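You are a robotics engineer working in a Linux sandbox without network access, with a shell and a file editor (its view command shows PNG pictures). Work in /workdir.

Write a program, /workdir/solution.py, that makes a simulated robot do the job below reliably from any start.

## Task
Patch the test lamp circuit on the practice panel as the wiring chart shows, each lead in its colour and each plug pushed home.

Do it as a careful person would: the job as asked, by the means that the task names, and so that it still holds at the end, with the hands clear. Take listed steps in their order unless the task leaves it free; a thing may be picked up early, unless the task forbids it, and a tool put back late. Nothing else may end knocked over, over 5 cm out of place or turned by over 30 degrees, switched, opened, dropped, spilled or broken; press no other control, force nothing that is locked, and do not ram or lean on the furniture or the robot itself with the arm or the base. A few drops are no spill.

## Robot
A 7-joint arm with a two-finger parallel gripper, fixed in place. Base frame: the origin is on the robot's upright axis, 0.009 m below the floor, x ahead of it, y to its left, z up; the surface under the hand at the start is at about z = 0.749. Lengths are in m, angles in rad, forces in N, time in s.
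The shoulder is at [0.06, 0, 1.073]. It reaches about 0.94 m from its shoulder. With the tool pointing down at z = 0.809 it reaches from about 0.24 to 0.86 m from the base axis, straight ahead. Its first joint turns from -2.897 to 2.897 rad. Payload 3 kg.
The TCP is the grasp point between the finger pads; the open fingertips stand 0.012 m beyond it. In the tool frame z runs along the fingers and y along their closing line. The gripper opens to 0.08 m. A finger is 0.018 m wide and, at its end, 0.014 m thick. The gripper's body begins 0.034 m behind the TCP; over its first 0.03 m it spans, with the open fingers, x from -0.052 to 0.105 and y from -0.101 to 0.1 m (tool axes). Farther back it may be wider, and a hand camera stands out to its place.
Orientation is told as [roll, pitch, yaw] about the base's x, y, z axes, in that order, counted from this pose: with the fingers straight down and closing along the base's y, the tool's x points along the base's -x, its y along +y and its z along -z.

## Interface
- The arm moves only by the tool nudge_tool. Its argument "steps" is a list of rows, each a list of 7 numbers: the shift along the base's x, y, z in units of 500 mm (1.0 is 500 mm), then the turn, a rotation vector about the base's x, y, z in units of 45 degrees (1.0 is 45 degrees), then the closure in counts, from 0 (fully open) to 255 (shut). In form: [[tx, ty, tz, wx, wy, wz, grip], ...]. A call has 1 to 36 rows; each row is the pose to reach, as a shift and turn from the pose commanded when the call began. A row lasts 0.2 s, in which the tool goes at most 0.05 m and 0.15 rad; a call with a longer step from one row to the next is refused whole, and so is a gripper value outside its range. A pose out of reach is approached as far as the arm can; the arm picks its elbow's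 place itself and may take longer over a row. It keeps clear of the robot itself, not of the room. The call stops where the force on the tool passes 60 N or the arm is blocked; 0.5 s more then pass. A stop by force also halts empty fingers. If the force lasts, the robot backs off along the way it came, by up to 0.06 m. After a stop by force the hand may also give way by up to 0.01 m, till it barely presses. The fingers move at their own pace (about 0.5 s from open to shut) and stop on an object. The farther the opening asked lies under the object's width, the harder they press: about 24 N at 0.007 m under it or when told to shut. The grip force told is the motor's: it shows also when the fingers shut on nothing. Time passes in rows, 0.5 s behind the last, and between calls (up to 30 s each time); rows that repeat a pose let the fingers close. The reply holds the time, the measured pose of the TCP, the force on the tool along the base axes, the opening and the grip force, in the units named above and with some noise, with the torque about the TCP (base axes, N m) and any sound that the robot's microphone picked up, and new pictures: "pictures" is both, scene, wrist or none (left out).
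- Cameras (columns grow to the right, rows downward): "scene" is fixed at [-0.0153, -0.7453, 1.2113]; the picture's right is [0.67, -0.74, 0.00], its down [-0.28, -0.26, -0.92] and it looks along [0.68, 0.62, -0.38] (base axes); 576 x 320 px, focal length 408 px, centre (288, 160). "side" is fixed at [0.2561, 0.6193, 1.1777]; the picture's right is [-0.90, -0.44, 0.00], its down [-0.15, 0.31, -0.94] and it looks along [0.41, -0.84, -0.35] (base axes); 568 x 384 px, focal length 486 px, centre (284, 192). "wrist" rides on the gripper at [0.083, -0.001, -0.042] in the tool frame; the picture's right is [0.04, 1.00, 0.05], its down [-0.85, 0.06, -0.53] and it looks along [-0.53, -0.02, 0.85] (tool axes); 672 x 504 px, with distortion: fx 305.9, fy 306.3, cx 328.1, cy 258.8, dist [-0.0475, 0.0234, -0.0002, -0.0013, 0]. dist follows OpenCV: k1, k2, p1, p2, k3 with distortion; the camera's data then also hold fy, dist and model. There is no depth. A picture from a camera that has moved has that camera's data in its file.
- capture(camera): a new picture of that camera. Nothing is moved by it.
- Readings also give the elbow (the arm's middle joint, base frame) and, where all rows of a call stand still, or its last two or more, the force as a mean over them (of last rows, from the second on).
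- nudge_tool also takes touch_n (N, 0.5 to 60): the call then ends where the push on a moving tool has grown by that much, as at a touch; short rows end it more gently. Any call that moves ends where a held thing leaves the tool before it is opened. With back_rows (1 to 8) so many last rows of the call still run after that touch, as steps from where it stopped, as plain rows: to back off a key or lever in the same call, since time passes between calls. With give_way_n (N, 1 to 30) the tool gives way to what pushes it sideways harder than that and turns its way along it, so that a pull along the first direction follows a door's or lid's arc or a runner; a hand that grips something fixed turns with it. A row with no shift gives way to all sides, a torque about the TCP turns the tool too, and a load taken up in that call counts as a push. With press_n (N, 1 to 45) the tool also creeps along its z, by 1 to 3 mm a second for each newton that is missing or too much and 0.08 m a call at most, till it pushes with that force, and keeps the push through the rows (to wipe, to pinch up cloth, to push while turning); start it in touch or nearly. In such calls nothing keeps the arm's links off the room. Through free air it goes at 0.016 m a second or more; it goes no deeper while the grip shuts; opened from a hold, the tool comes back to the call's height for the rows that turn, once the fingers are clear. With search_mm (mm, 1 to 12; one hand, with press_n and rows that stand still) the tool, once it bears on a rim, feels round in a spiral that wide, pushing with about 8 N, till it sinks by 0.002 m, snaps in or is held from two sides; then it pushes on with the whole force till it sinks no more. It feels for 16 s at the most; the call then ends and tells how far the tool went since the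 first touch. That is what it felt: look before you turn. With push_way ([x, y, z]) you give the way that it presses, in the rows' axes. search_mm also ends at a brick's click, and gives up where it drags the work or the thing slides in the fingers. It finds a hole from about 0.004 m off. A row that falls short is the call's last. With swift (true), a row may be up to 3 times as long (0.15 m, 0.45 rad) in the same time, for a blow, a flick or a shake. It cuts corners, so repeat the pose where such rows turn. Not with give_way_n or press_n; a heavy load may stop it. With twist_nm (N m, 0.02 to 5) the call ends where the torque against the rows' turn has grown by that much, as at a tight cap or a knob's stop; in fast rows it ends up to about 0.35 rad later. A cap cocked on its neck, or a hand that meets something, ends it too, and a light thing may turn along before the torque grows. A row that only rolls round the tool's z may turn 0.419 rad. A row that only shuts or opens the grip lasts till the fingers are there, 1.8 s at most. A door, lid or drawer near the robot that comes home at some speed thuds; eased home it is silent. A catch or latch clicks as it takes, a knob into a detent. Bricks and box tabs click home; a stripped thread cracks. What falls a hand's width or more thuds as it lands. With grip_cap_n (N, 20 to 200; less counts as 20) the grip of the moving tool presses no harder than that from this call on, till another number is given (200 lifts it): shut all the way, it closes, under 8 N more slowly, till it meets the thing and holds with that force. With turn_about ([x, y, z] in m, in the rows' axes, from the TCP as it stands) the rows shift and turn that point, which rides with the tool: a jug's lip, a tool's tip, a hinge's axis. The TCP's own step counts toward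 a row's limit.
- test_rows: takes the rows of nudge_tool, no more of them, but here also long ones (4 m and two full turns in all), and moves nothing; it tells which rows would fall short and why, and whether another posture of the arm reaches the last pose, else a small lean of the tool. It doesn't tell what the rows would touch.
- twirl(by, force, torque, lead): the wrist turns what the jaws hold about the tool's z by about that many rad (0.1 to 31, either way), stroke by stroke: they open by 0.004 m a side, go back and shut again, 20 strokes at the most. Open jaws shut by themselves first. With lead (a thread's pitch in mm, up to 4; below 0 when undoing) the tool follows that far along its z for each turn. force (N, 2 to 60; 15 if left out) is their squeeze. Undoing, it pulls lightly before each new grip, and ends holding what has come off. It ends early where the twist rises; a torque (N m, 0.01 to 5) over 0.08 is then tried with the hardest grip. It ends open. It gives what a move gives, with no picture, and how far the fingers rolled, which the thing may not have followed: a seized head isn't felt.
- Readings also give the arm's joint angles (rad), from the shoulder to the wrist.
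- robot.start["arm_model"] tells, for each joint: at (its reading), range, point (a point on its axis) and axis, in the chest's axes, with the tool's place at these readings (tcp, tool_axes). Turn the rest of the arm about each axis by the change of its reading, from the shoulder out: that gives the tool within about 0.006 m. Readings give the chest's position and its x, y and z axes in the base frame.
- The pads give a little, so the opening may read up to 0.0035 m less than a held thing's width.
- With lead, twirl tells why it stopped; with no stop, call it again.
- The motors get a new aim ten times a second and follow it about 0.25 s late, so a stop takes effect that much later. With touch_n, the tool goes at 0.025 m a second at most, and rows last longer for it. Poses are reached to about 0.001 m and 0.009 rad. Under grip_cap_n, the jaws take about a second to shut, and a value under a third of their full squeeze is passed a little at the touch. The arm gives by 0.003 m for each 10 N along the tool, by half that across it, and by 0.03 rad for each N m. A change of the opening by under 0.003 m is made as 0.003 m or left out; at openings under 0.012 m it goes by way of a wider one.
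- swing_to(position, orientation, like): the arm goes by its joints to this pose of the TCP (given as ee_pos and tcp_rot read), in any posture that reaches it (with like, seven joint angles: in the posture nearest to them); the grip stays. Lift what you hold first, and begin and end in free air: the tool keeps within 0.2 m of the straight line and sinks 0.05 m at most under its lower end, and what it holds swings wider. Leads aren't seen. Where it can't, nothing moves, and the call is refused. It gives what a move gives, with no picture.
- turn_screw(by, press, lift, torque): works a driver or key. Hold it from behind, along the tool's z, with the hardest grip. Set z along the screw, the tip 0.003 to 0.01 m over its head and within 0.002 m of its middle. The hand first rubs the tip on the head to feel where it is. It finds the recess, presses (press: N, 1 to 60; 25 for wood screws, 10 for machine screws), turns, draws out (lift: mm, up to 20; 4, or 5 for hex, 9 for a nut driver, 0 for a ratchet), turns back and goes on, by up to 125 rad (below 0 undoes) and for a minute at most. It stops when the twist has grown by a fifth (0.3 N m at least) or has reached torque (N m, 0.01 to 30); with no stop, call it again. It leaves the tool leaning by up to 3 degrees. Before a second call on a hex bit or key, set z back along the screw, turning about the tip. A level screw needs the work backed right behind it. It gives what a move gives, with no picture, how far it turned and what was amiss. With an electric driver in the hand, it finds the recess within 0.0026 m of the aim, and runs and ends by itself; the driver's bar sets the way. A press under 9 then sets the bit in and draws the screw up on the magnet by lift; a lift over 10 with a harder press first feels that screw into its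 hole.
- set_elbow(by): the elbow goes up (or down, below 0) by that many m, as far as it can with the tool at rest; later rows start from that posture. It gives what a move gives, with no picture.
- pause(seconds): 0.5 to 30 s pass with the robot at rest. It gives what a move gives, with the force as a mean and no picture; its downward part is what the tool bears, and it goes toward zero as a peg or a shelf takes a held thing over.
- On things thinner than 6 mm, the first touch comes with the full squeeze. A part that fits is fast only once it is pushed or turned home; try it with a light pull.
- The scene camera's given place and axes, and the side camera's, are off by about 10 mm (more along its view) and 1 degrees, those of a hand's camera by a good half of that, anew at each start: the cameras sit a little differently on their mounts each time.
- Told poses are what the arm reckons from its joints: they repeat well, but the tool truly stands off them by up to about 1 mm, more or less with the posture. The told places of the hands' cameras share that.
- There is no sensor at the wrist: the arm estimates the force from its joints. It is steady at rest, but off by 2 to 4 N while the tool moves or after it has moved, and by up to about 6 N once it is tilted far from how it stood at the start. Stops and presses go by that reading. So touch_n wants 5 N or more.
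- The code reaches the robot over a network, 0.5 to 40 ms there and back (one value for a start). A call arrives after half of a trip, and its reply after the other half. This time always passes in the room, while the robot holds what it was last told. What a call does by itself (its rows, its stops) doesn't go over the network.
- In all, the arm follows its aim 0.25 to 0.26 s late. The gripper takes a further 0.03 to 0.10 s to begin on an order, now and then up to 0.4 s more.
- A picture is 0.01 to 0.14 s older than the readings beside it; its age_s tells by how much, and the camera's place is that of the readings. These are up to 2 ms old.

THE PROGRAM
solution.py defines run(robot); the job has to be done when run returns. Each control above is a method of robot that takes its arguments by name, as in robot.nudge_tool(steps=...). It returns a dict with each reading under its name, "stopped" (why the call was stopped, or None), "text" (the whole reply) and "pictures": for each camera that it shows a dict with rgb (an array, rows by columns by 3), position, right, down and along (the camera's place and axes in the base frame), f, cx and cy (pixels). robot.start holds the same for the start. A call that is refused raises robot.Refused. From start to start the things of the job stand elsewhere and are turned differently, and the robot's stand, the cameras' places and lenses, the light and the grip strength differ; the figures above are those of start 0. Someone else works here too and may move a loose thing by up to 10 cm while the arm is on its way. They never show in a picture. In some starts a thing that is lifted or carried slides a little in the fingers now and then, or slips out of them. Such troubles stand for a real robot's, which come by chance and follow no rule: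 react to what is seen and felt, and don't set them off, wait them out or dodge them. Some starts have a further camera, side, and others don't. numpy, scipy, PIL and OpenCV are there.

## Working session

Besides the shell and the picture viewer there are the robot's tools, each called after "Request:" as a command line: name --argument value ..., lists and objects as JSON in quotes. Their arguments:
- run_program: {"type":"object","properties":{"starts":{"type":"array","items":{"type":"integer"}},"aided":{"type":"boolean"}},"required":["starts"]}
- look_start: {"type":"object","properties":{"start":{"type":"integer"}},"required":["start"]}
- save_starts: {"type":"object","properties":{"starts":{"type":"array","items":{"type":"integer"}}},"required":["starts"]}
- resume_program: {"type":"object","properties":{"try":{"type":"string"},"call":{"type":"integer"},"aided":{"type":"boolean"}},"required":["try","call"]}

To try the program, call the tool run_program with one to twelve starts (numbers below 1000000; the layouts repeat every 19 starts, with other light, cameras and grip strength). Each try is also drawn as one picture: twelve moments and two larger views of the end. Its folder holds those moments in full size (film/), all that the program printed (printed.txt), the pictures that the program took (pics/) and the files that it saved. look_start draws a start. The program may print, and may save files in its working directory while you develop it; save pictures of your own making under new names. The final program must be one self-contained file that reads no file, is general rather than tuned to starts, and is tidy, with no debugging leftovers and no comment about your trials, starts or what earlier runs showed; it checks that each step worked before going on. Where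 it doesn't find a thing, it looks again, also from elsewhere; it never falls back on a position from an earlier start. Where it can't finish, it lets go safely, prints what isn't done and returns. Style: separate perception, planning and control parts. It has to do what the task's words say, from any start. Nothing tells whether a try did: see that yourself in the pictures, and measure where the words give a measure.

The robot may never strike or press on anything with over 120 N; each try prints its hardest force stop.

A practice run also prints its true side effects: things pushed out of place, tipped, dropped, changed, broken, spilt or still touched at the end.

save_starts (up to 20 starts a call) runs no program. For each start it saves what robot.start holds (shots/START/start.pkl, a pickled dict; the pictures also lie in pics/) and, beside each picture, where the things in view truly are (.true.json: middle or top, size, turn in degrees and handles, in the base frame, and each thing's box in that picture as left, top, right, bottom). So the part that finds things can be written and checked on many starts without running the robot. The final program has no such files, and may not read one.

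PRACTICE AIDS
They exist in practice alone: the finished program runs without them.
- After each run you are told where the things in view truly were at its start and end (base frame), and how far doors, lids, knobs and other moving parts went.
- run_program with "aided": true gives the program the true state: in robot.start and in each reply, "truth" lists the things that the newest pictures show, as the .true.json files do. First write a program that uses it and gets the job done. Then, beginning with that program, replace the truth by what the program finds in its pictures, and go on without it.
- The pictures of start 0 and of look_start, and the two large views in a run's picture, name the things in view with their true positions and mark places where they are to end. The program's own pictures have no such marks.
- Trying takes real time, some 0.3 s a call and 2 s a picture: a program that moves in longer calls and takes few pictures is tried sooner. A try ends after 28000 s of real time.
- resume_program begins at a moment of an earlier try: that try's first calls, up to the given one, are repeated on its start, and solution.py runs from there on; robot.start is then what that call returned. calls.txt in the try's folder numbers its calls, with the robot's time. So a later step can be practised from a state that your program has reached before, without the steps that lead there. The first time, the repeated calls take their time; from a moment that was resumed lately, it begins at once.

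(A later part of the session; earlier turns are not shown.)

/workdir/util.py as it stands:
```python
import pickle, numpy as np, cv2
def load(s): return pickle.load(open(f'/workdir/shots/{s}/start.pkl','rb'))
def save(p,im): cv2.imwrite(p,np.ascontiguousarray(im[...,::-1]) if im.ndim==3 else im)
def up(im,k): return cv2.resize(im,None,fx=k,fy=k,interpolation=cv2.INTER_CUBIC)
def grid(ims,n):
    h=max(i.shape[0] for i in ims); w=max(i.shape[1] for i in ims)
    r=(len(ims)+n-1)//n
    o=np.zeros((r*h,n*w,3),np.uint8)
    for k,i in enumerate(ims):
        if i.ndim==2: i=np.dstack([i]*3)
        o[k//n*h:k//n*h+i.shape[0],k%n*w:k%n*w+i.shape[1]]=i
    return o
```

View /workdir/v/s0_scene.png

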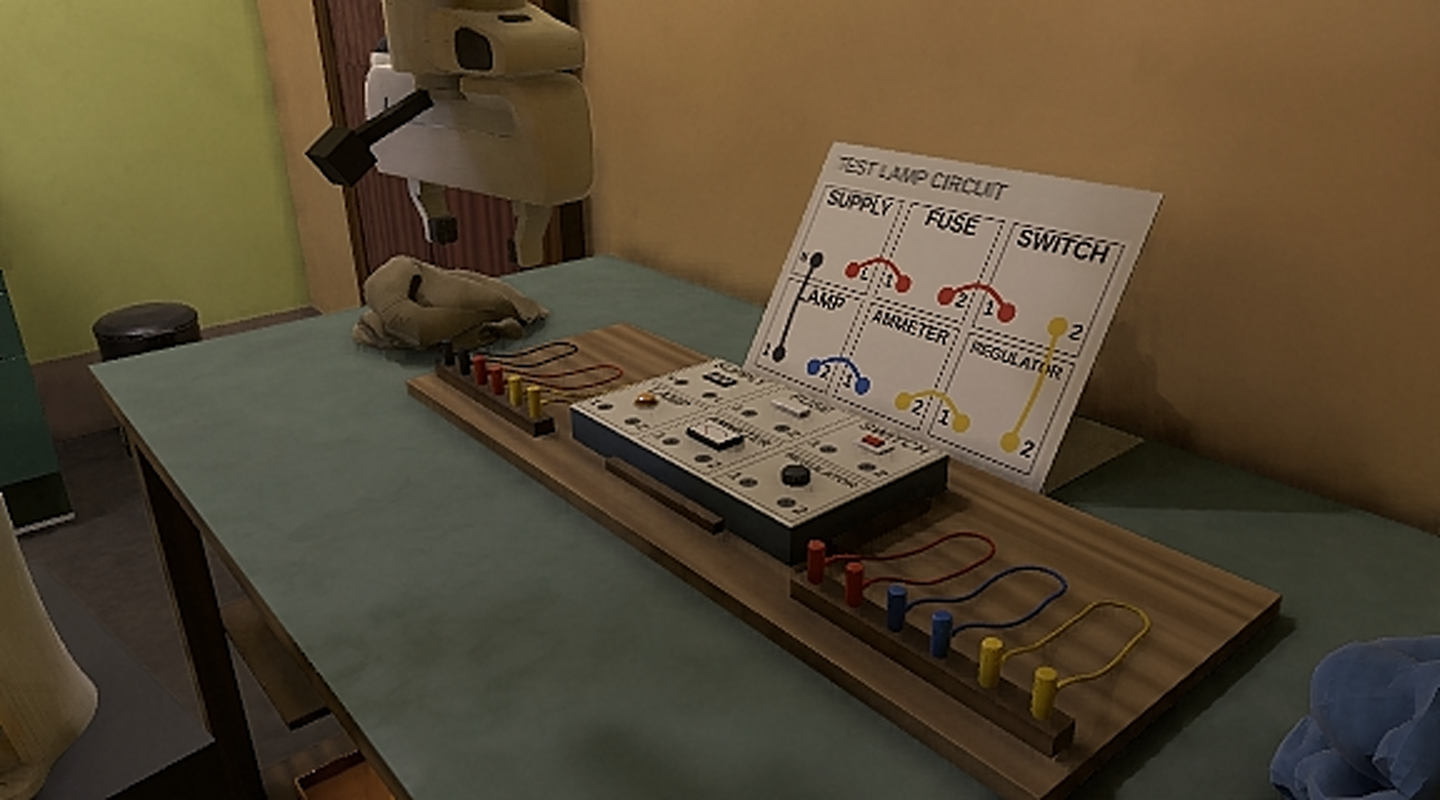

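View /workdir/v/s0_wrist.png

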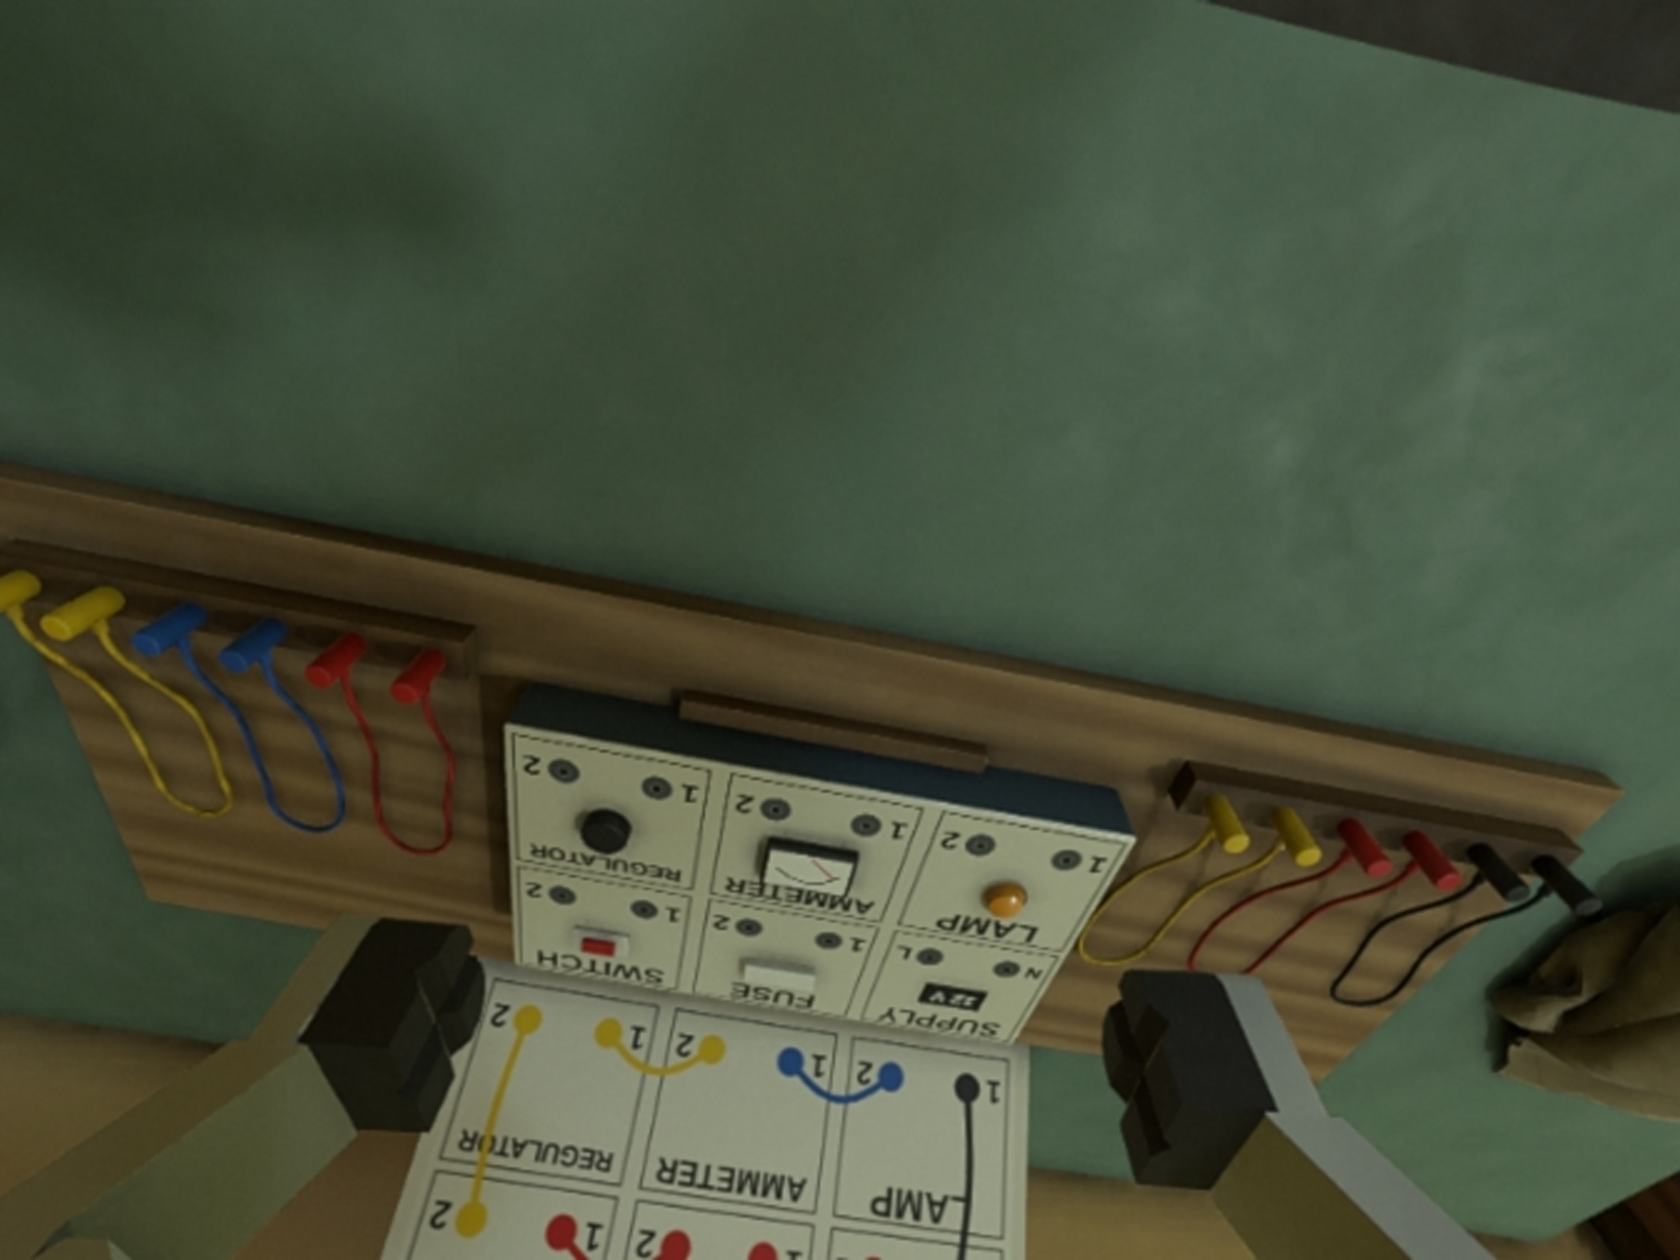

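View /workdir/v/s0_side.png

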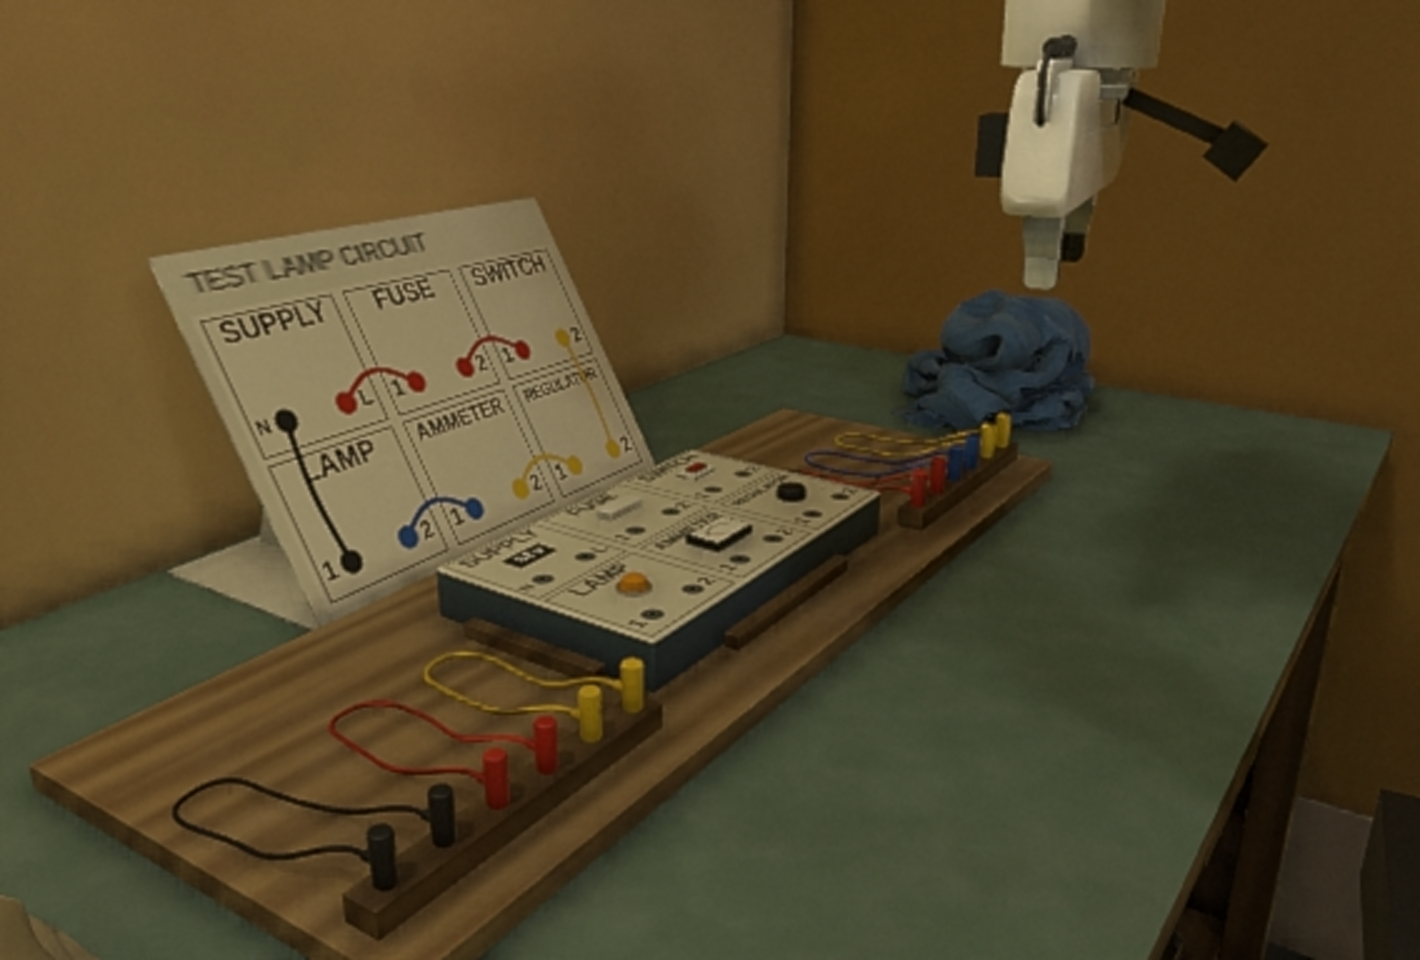

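View /workdir/v/scenes.png

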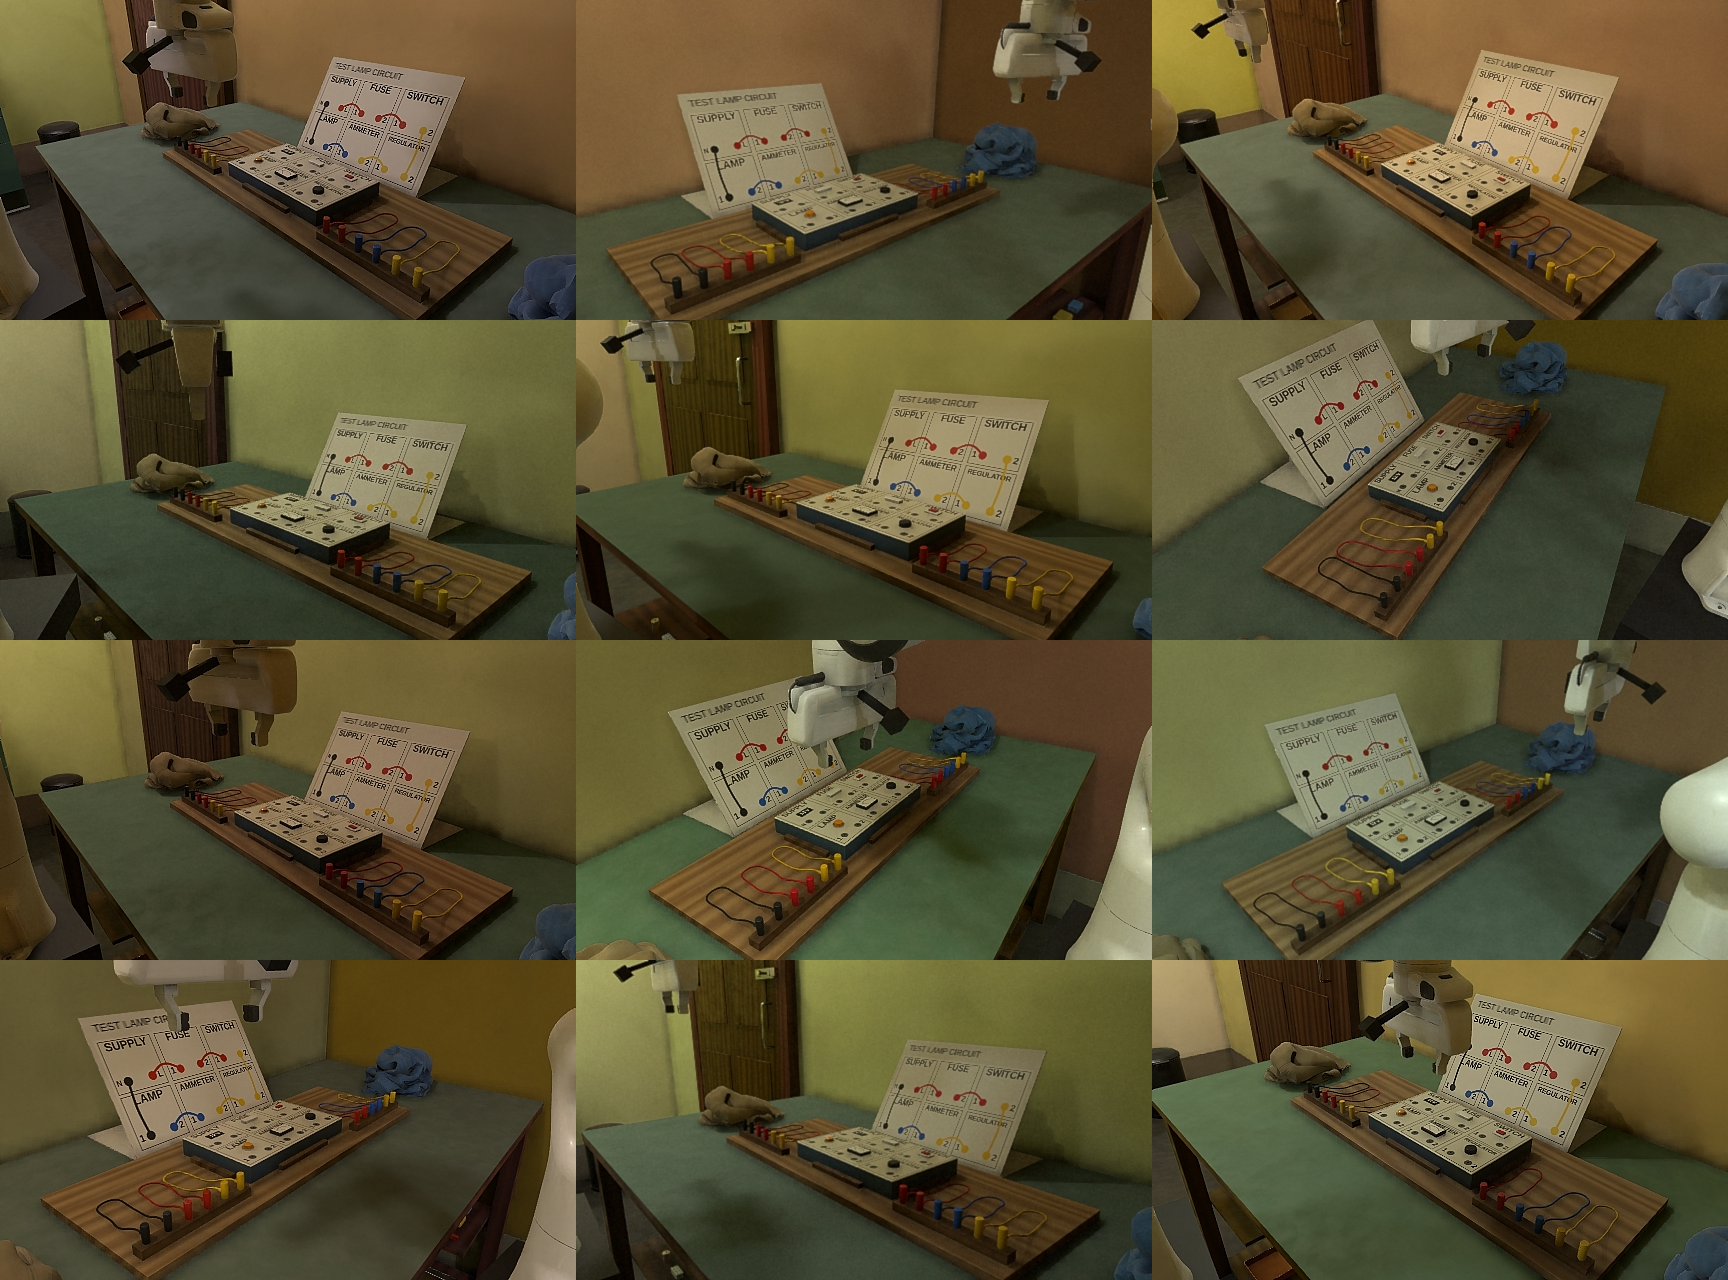

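View /workdir/v/wrists.png

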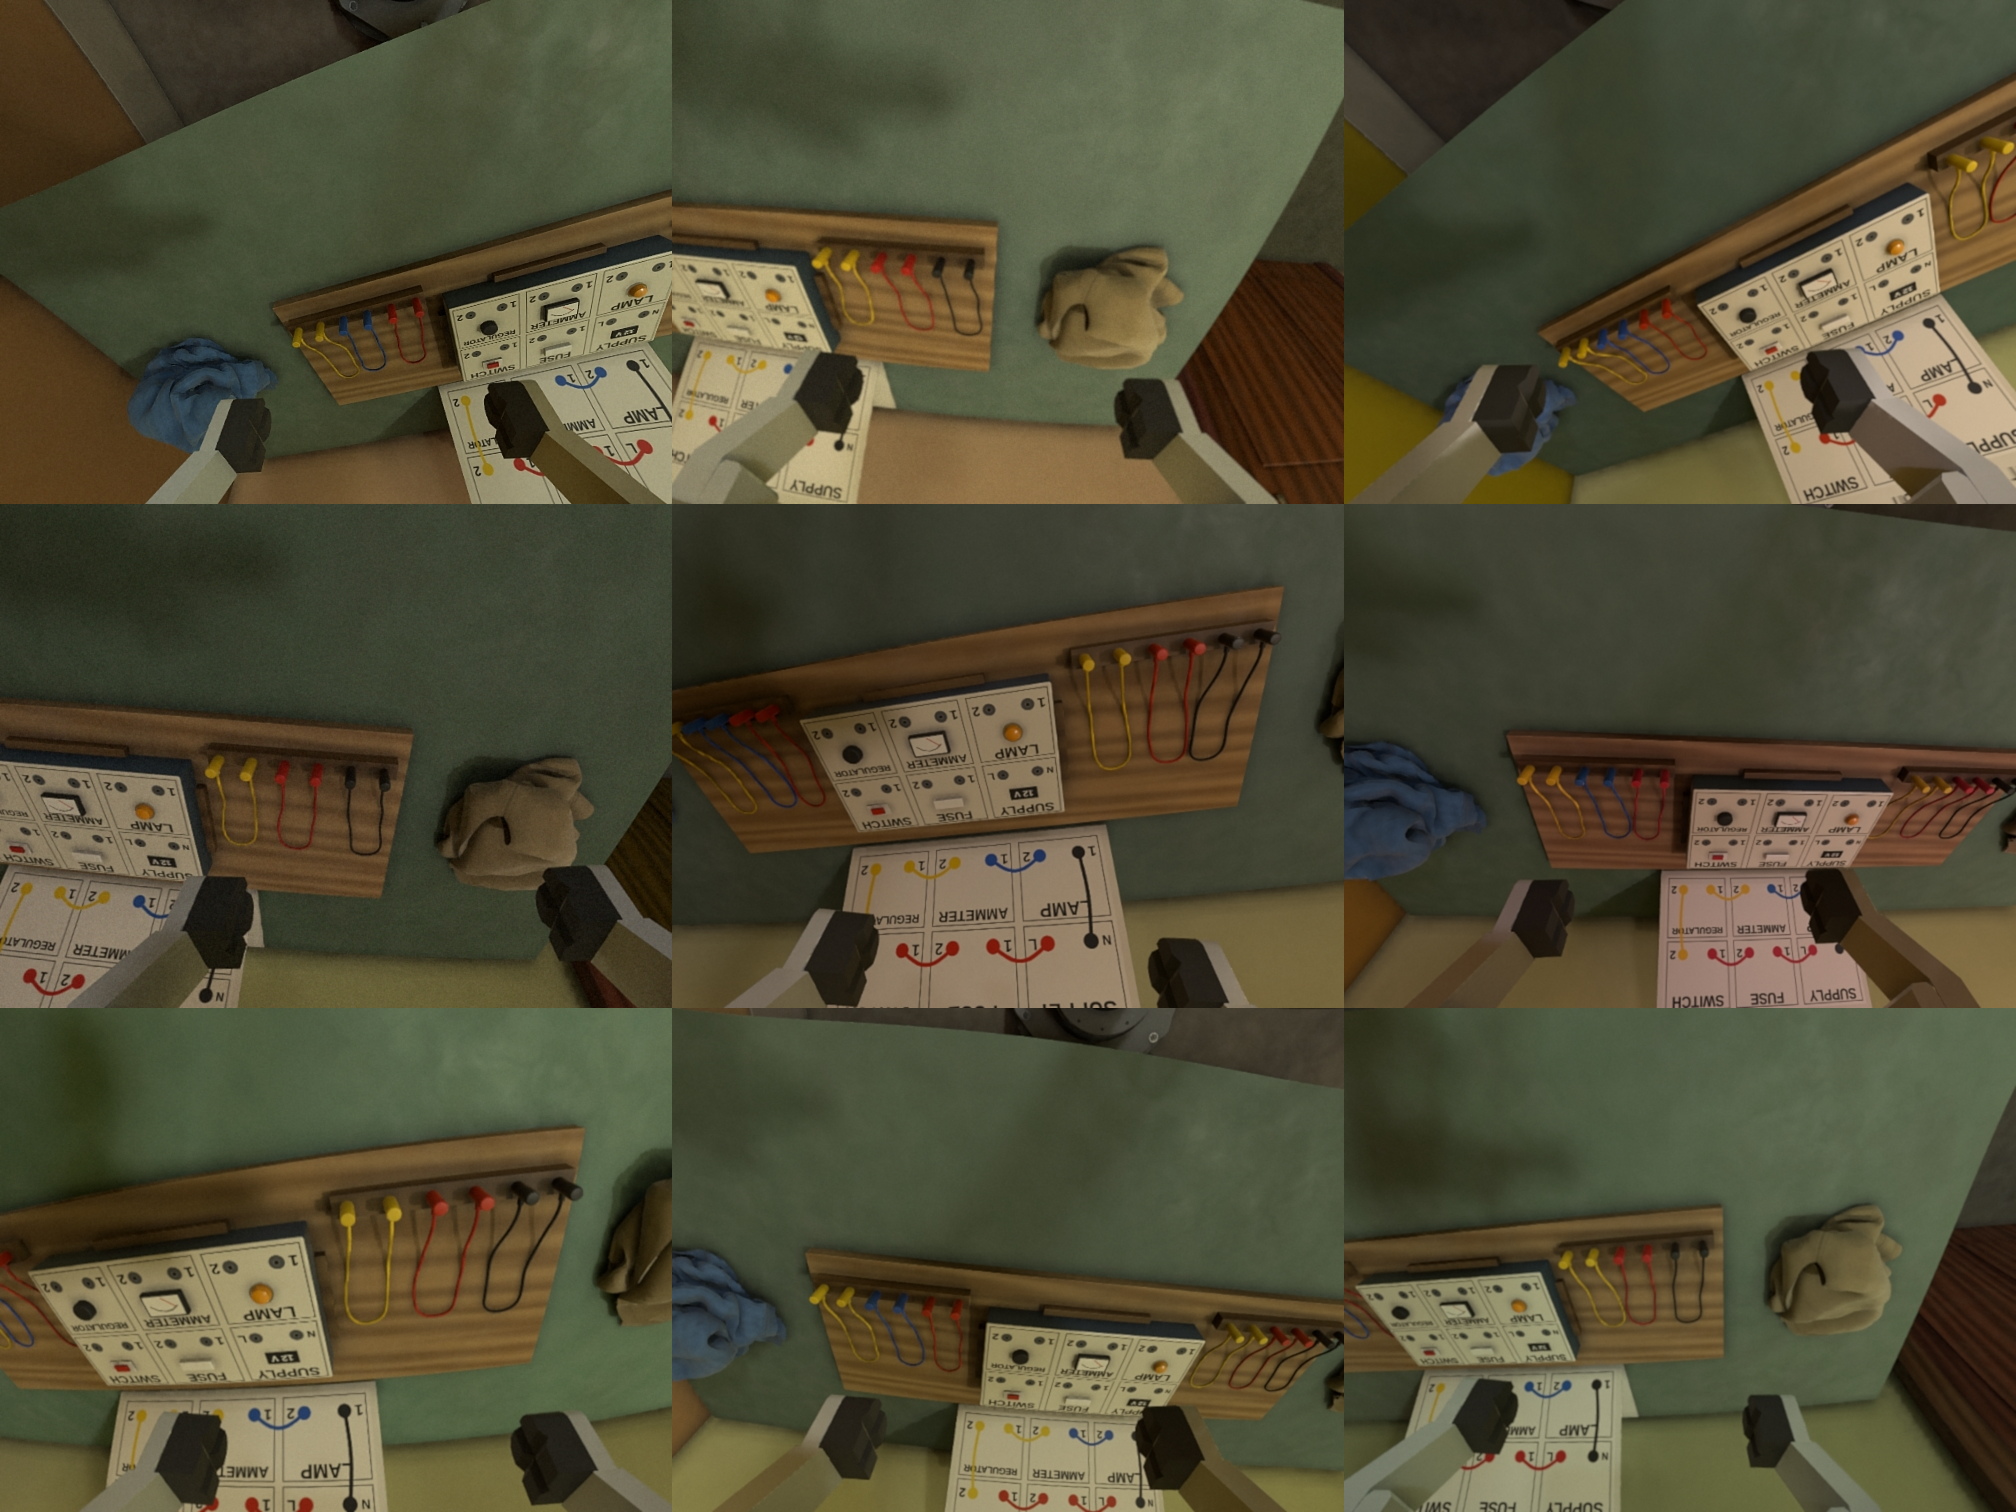

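```bash
cd /workdir; cat > a1.py <<'E'
from util import *
import json,glob
from scipy.spatial.transform import Rotation as R
np.set_printoptions(precision=3,suppress=True,linewidth=200)
R0=np.diag([-1.,1,-1])
names=set()
for s in range(19):
    d=load(s); T={}
    for f in glob.glob(f'shots/{s}/pics/*.true.json'):
        for t in json.load(open(f))['things']:
            T[(t['name'],tuple(t['centre']))]=t; names.add(t['name'])
    P=[t for t in T.values() if 'plug' in t['name']]
    C=np.array([t['centre'] for t in P])
    u=np.linalg.svd(C[:,:2]-C[:,:2].mean(0))[2][0]; u*=np.sign(u[1])
    a=C[:,:2]@u; o=np.argsort(a); g=np.argmax(np.diff(a[o])); mid=(C[o[g]]+C[o[g+1]])/2
    w=d['pictures']['wrist']; Rt=R.from_euler('xyz',d['tcp_rot']).as_matrix()@R0
    print(s,'mid',mid,'yaw %.1f'%np.degrees(np.arctan2(-u[0],u[1])),''.join(P[i]['name'][:1] if 'black' not in P[i]['name'] else 'k' for i in o),(a[o]-mid[:2]@u),P[0]['size'],P[0]['foot_top_z'],'r',np.hypot(*C[:,:2].T).max().round(2))
    print('      cam',Rt.T@(w['position']-d['ee_pos']),Rt.T@w['along'],Rt.T@w['right'],w['f'],w['dist'])
print(names)
E
python3 a1.py
```

```text
0 mid [ 0.551 -0.155  0.791] yaw -8.7 yybbrryyrr [-0.4   -0.362 -0.322 -0.283 -0.243 -0.204  0.204  0.243  0.283  0.322] [0.013, 0.013, 0.047] [0.767, 0.815] r 0.74
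      cam [ 0.083 -0.001 -0.042] [-0.529 -0.027  0.848] [0.037 0.998 0.055] 305.9 [-0.048  0.023 -0.    -0.001  0.   ]
1 mid [0.585 0.072 0.772] yaw 13.8 yybbrryyrr [-0.385 -0.348 -0.31  -0.272 -0.234 -0.197  0.197  0.235  0.272  0.31 ] [0.012, 0.012, 0.045] [0.749, 0.794] r 0.74
      cam [ 0.096 -0.    -0.047] [-0.516 -0.038  0.856] [-0.095  0.995 -0.012] 273.8 [-0.065  0.023  0.001  0.001  0.   ]
2 mid [ 0.577 -0.064  0.782] yaw 0.4 yybbrryyrr [-0.398 -0.359 -0.32  -0.281 -0.242 -0.203  0.203  0.242  0.281  0.32 ] [0.013, 0.013, 0.047] [0.758, 0.805] r 0.74
      cam [ 0.084 -0.001 -0.044] [-0.583 -0.001  0.813] [0.07  0.996 0.051] 313.2 [-0.102  0.01  -0.002  0.002  0.   ]
3 mid [0.527 0.255 0.778] yaw 31.4 yybbrryyrr [-0.389 -0.352 -0.313 -0.274 -0.237 -0.199  0.199  0.238  0.275  0.314] [0.012, 0.012, 0.046] [0.755, 0.801] r 0.73
      cam [ 0.085 -0.006 -0.043] [-0.559  0.043  0.828] [ 0.003  0.999 -0.049] 303.8 [-0.059  0.013 -0.001 -0.     0.   ]
4 mid [ 0.557 -0.102  0.779] yaw -7.8 yybbrryyrr [-0.402 -0.362 -0.323 -0.284 -0.243 -0.205  0.205  0.244  0.284  0.323] [0.013, 0.013, 0.047] [0.755, 0.802] r 0.71
      cam [ 0.088 -0.003 -0.047] [-0.526 -0.032  0.85 ] [-0.047  0.999  0.008] 355.1 [-0.087  0.016  0.001 -0.001  0.   ]
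5 mid [0.545 0.107 0.787] yaw 14.0 yybbrryyrr [-0.379 -0.341 -0.305 -0.267 -0.23  -0.193  0.193  0.231  0.267  0.305] [0.012, 0.012, 0.045] [0.765, 0.809] r 0.69
      cam [ 0.088  0.    -0.042] [-0.524 -0.001  0.851] [0.073 0.996 0.047] 330.3 [-0.038 -0.002  0.001 -0.     0.   ]
6 mid [ 0.54  -0.089  0.788] yaw -3.4 yybbrryyrr [-0.385 -0.348 -0.31  -0.272 -0.234 -0.196  0.196  0.233  0.271  0.31 ] [0.012, 0.012, 0.045] [0.765, 0.81] r 0.7
      cam [ 0.089 -0.004 -0.047] [-0.559  0.043  0.828] [ 0.011  0.999 -0.044] 295.5 [-0.059  0.017  0.001 -0.     0.   ]
7 mid [ 0.548 -0.092  0.779] yaw 6.8 yybbrryyrr [-0.403 -0.363 -0.323 -0.284 -0.245 -0.205  0.205  0.245  0.284  0.323] [0.013, 0.013, 0.047] [0.755, 0.803] r 0.77
      cam [ 0.088 -0.003 -0.044] [-0.51  -0.057  0.858] [-0.038  0.998  0.043] 328.4 [-0.113  0.013 -0.001  0.     0.   ]
8 mid [ 0.538 -0.094  0.774] yaw -5.3 yybbrryyrr [-0.389 -0.351 -0.312 -0.274 -0.236 -0.198  0.198  0.236  0.273  0.311] [0.012, 0.012, 0.046] [0.751, 0.797] r 0.7
      cam [ 0.088  0.001 -0.044] [-0.503 -0.038  0.863] [-0.001  0.999  0.043] 313.8 [-0.113  0.029  0.    -0.001  0.   ]
9 mid [ 0.565 -0.053  0.782] yaw 9.6 yybbrryyrr [-0.395 -0.357 -0.318 -0.279 -0.24  -0.202  0.202  0.24   0.279  0.317] [0.013, 0.013, 0.047] [0.759, 0.806] r 0.77
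      cam [ 0.093  0.006 -0.045] [-0.529  0.037  0.848] [0.072 0.997 0.001] 307.8 [-0.1    0.029 -0.002  0.001  0.   ]
10 mid [ 0.565 -0.075  0.787] yaw 2.2 yybbrryyrr [-0.386 -0.348 -0.31  -0.273 -0.235 -0.197  0.197  0.235  0.273  0.311] [0.012, 0.012, 0.045] [0.764, 0.81] r 0.74
      cam [ 0.093  0.002 -0.043] [-0.508  0.055  0.859] [-0.055  0.994 -0.097] 289.7 [-0.074  0.017 -0.    -0.001  0.   ]
11 mid [0.566 0.044 0.791] yaw 7.5 yybbrryyrr [-0.409 -0.368 -0.328 -0.289 -0.248 -0.208  0.208  0.248  0.287  0.328] [0.013, 0.013, 0.048] [0.767, 0.815] r 0.72
      cam [ 0.088 -0.002 -0.043] [-0.573  0.002  0.82 ] [-0.025  1.    -0.021] 368.6 [-0.101  0.    -0.002  0.     0.   ]
12 mid [0.546 0.087 0.782] yaw 10.1 yybbrryyrr [-0.4   -0.36  -0.322 -0.282 -0.243 -0.204  0.204  0.242  0.282  0.322] [0.013, 0.013, 0.047] [0.758, 0.805] r 0.69
      cam [ 0.088 -0.004 -0.048] [-0.514 -0.009  0.858] [-0.02   1.    -0.001] 311.8 [-0.045  0.011  0.001 -0.     0.   ]
13 mid [ 0.56  -0.081  0.787] yaw 2.7 yybbrryyrr [-0.388 -0.35  -0.312 -0.274 -0.236 -0.198  0.198  0.236  0.274  0.312] [0.012, 0.012, 0.046] [0.764, 0.81] r 0.74
      cam [ 0.091 -0.001 -0.047] [-0.622 -0.05   0.782] [0.03  0.996 0.087] 296.0 [-0.101  0.026 -0.     0.001  0.   ]
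14 mid [ 0.531 -0.134  0.782] yaw -14.1 yybbrryyrr [-0.386 -0.348 -0.311 -0.273 -0.235 -0.197  0.197  0.235  0.273  0.311] [0.012, 0.012, 0.045] [0.76, 0.805] r 0.67
      cam [ 0.092 -0.003 -0.043] [-0.6    0.053  0.798] [ 0.073  0.997 -0.011] 283.7 [-0.116  0.03   0.    -0.002  0.   ]
15 mid [ 0.528 -0.039  0.789] yaw 5.7 yybbrryyrr [-0.405 -0.365 -0.326 -0.285 -0.246 -0.206  0.206  0.246  0.285  0.326] [0.013, 0.013, 0.048] [0.765, 0.813] r 0.72
      cam [ 0.089 -0.007 -0.047] [-0.562 -0.061  0.825] [-0.042  0.998  0.045] 281.0 [-0.048  0.027  0.001  0.002  0.   ]
16 mid [ 0.512 -0.17   0.78 ] yaw -8.7 yybbrryyrr [-0.408 -0.368 -0.328 -0.288 -0.248 -0.208  0.208  0.247  0.288  0.327] [0.013, 0.013, 0.048] [0.756, 0.804] r 0.73
      cam [ 0.086 -0.004 -0.045] [-0.614 -0.057  0.787] [-0.061  0.998  0.024] 286.4 [-0.085  0.017 -0.     0.     0.   ]
17 mid [ 0.539 -0.181  0.772] yaw -12.1 yybbrryyrr [-0.379 -0.343 -0.305 -0.268 -0.231 -0.193  0.193  0.23   0.268  0.305] [0.012, 0.012, 0.045] [0.75, 0.795] r 0.72
      cam [ 0.083 -0.001 -0.042] [-0.559  0.007  0.829] [ 0.002  1.    -0.007] 309.7 [-0.104  0.033  0.    -0.002  0.   ]
18 mid [ 0.55  -0.161  0.785] yaw -12.5 yybbrryyrr [-0.395 -0.356 -0.317 -0.278 -0.24  -0.201  0.201  0.239  0.278  0.317] [0.013, 0.013, 0.046] [0.761, 0.808] r 0.72
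      cam [ 0.083  0.002 -0.044] [-0.623  0.03   0.782] [-0.027  0.998 -0.06 ] 287.3 [-0.099  0.042  0.    -0.001  0.   ]
{'blue patch lead', 'red patch plug', 'yellow patch plug', 'red patch lead', 'yellow patch lead', 'black patch lead', 'blue patch plug'}
```

View /workdir/v/wrists2.png

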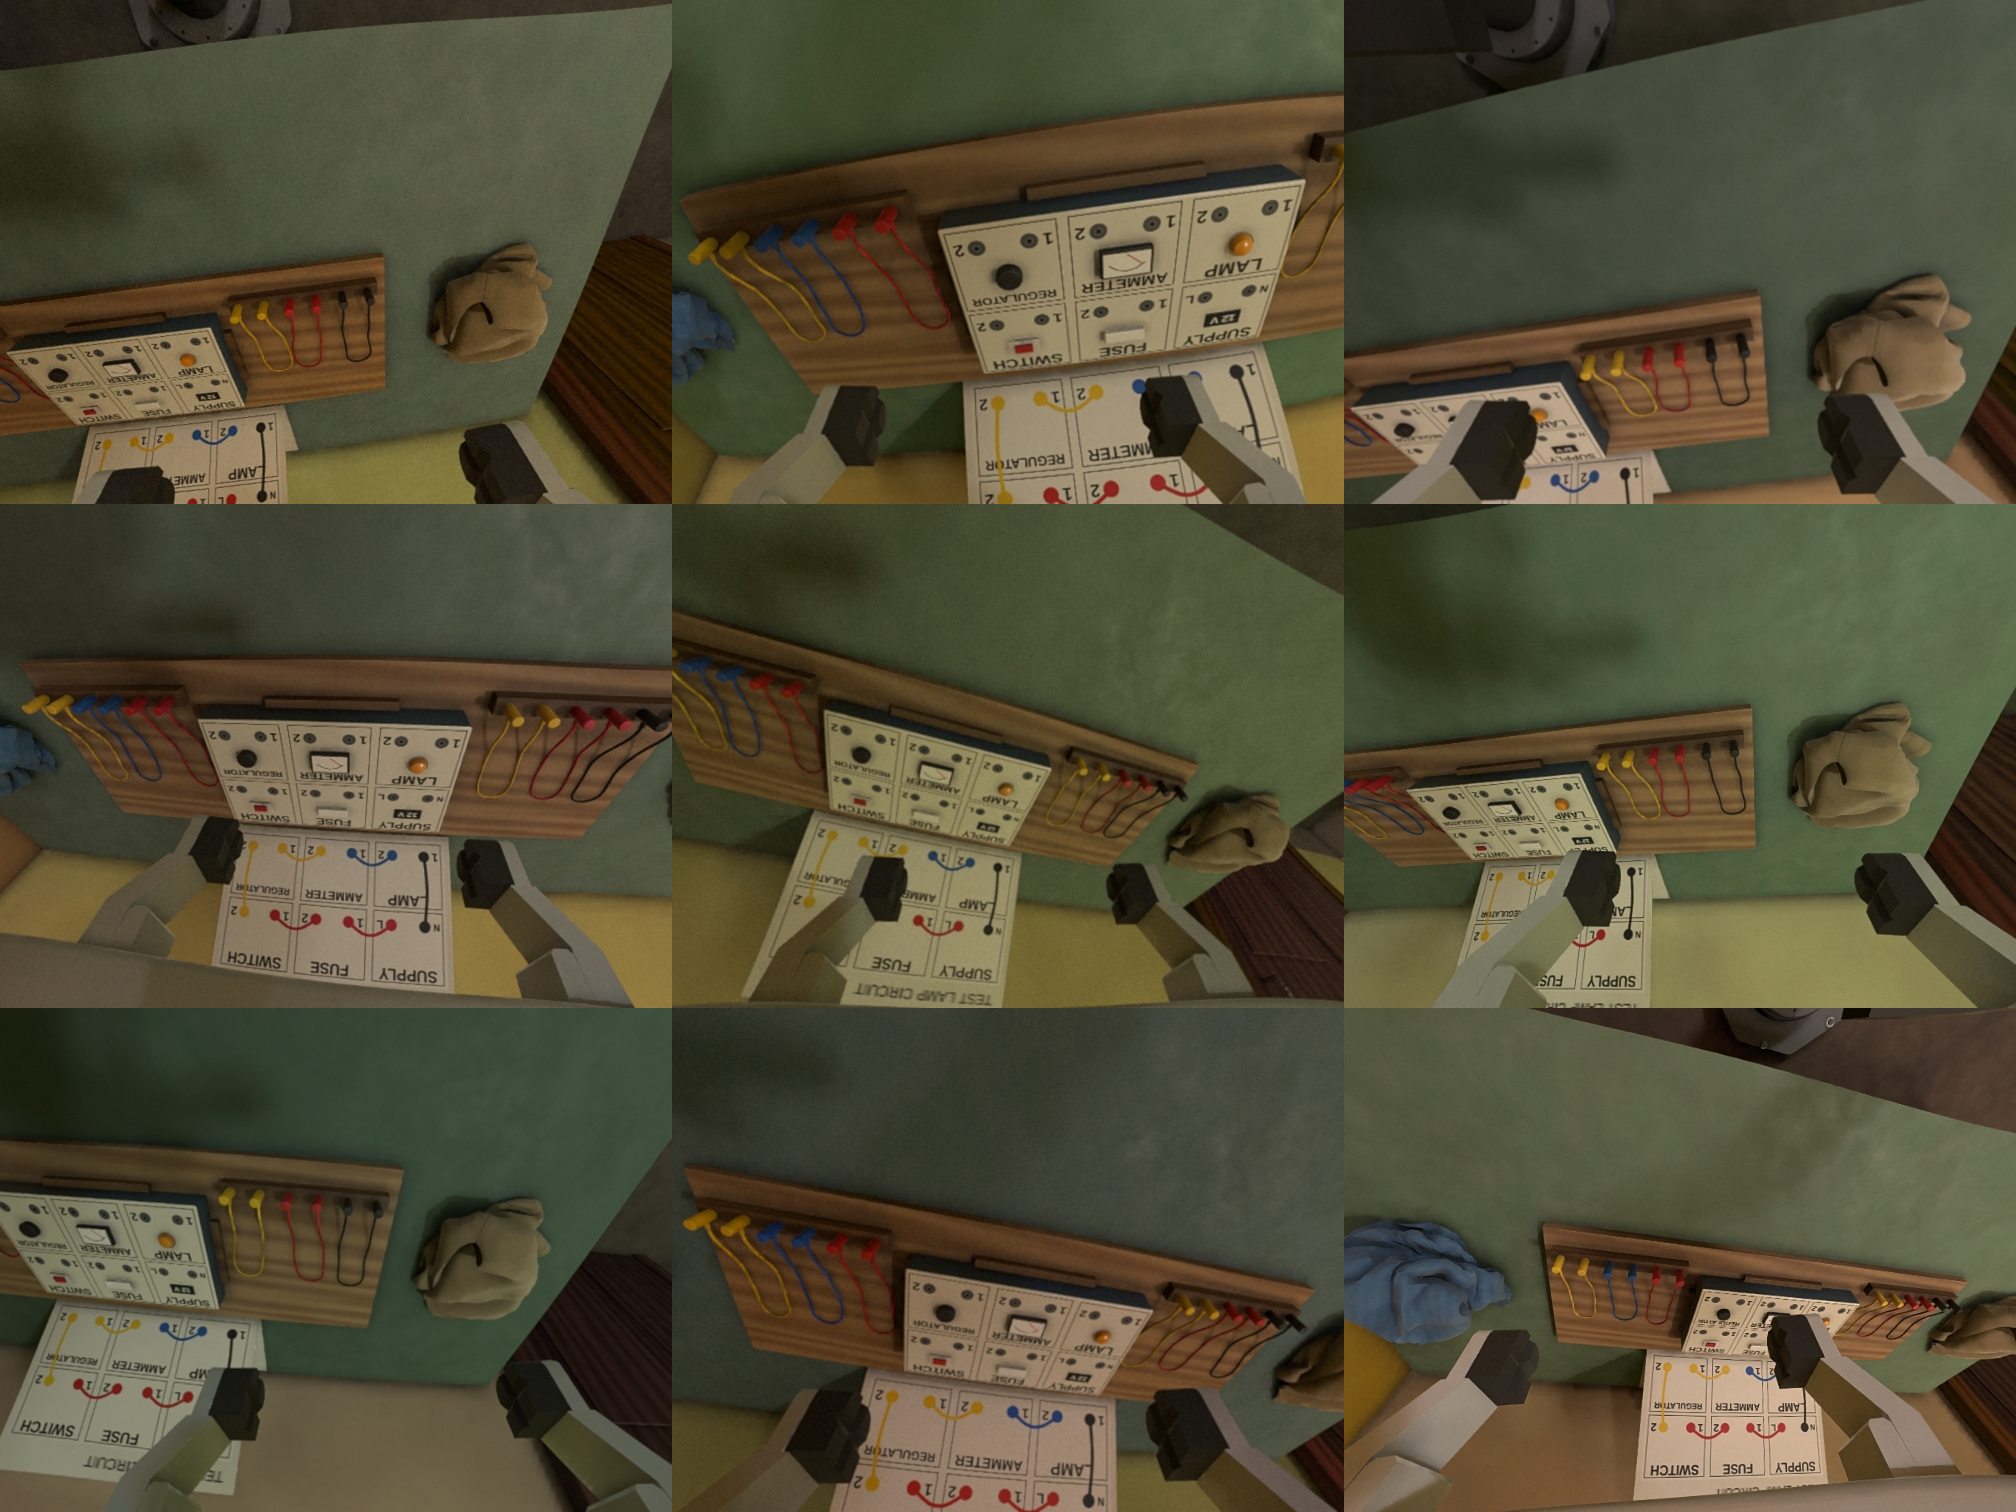

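```bash
cd /workdir; cat > base.py <<'E'
import numpy as np, pickle, time
from scipy.spatial.transform import Rotation as Rot
R0=np.diag([-1.,1,-1])
class Arm:
    def __init__(s,robot):
        s.robot=robot; s.r=robot.start; s.grip=0; s.log=[]
    @property
    def p(s): return np.array(s.r['ee_pos'])
    @property
    def R(s): return Rot.from_euler('xyz',s.r['tcp_rot'])
    def go(s,p,R=None,grip=None,step=.045,hold=0,tag='',**kw):
        if grip is not None: s.grip=grip
        d=np.array(p)-s.p; w=np.zeros(3) if R is None else (R*s.R.inv()).as_rotvec()
        n=max(1,int(np.ceil(max(np.linalg.norm(d)/step,np.linalg.norm(w)/.14))))
        rows=[[*(d*k/n/.5),*(w*k/n/(np.pi/4)),s.grip] for k in list(range(1,n+1))+[n]*hold]
        t=time.time()
        s.r=s.robot.nudge_tool(steps=[[float(x) for x in r] for r in rows],**kw)
        print('--',tag,np.round(p,4),kw,'%.1fs'%(time.time()-t)); print('   ',' | '.join(l for l in s.r['text'].split('\n') if not l.startswith(('chest','elbow','truth')))[:700])
        s.log.append((tag,s.r))
        return s.r
    def dump(s): pickle.dump(s.log,open('log.pkl','wb'))
E
cat base.py > solution.py; cat >> solution.py <<'E'
def run(robot):
    a=Arm(robot)
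    print(robot.start.keys(), str(robot.start.get('truth'))[:500])
    mid=np.array([.551,-.155,.815]); yaw=np.radians(-8.7)
    B=Rot.from_euler('z',yaw)
    W=lambda x,y,z: mid+B.apply([x,y,z])
    O=lambda ya=0,pi=0,ro=0: B*Rot.from_euler('xyz',np.radians([ro,pi,ya]))
    a.go(W(0.0,0,.22),O(0,0),hold=2,pictures='both',tag='over')
    a.go(W(0.08,0,.20),O(0,25),hold=2,pictures='both',tag='over2')
    a.go(W(0.08,0,.12),O(0,0),hold=2,pictures='wrist',tag='v')
    a.go(W(0.06,0.05,.12),O(35,0),hold=2,pictures='wrist',tag='v')
    a.go(W(0.06,-0.05,.12),O(-35,0),hold=2,pictures='wrist',tag='v')
    a.go(W(0.10,0,.05),O(0,0),hold=2,pictures='both',tag='v')
    a.go(W(0.03,0,.05),O(0,0),hold=2,pictures='wrist',tag='v')
    a.go(W(0.03,0,.05),O(0,0),hold=4,grip=255,pictures='wrist',tag='v')
    a.go(W(0.03,0,.05),O(0,0),hold=4,grip=170,pictures='wrist',tag='v')
    a.go(W(0.03,0.3,.12),O(0,0),hold=2,grip=0,pictures='wrist',tag='rackL')
    a.go(W(0.03,-0.3,.12),O(0,0),hold=2,pictures='wrist',tag='rackR')
    p=np.array([.520,-.357,.815])
    a.go(p+[0,0,.03],O(),grip=170,hold=2,pictures='both',tag='above')
    a.go(p+[0,0,-.008],O(),hold=2,touch_n=8,pictures='both',tag='down')
    a.go(a.p,grip=255,hold=3,pictures='both',tag='grip')
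    for k in range(6):
        a.go(a.p+[0,0,.004],hold=2,tag='pull')
    a.go(a.p+[0,0,.03],hold=2,pictures='both',tag='lifted')
    a.go(W(0.03,-.1,.05),hold=2,pictures='both',tag='carried')
    a.dump()
E
```

```text
(no output)
```

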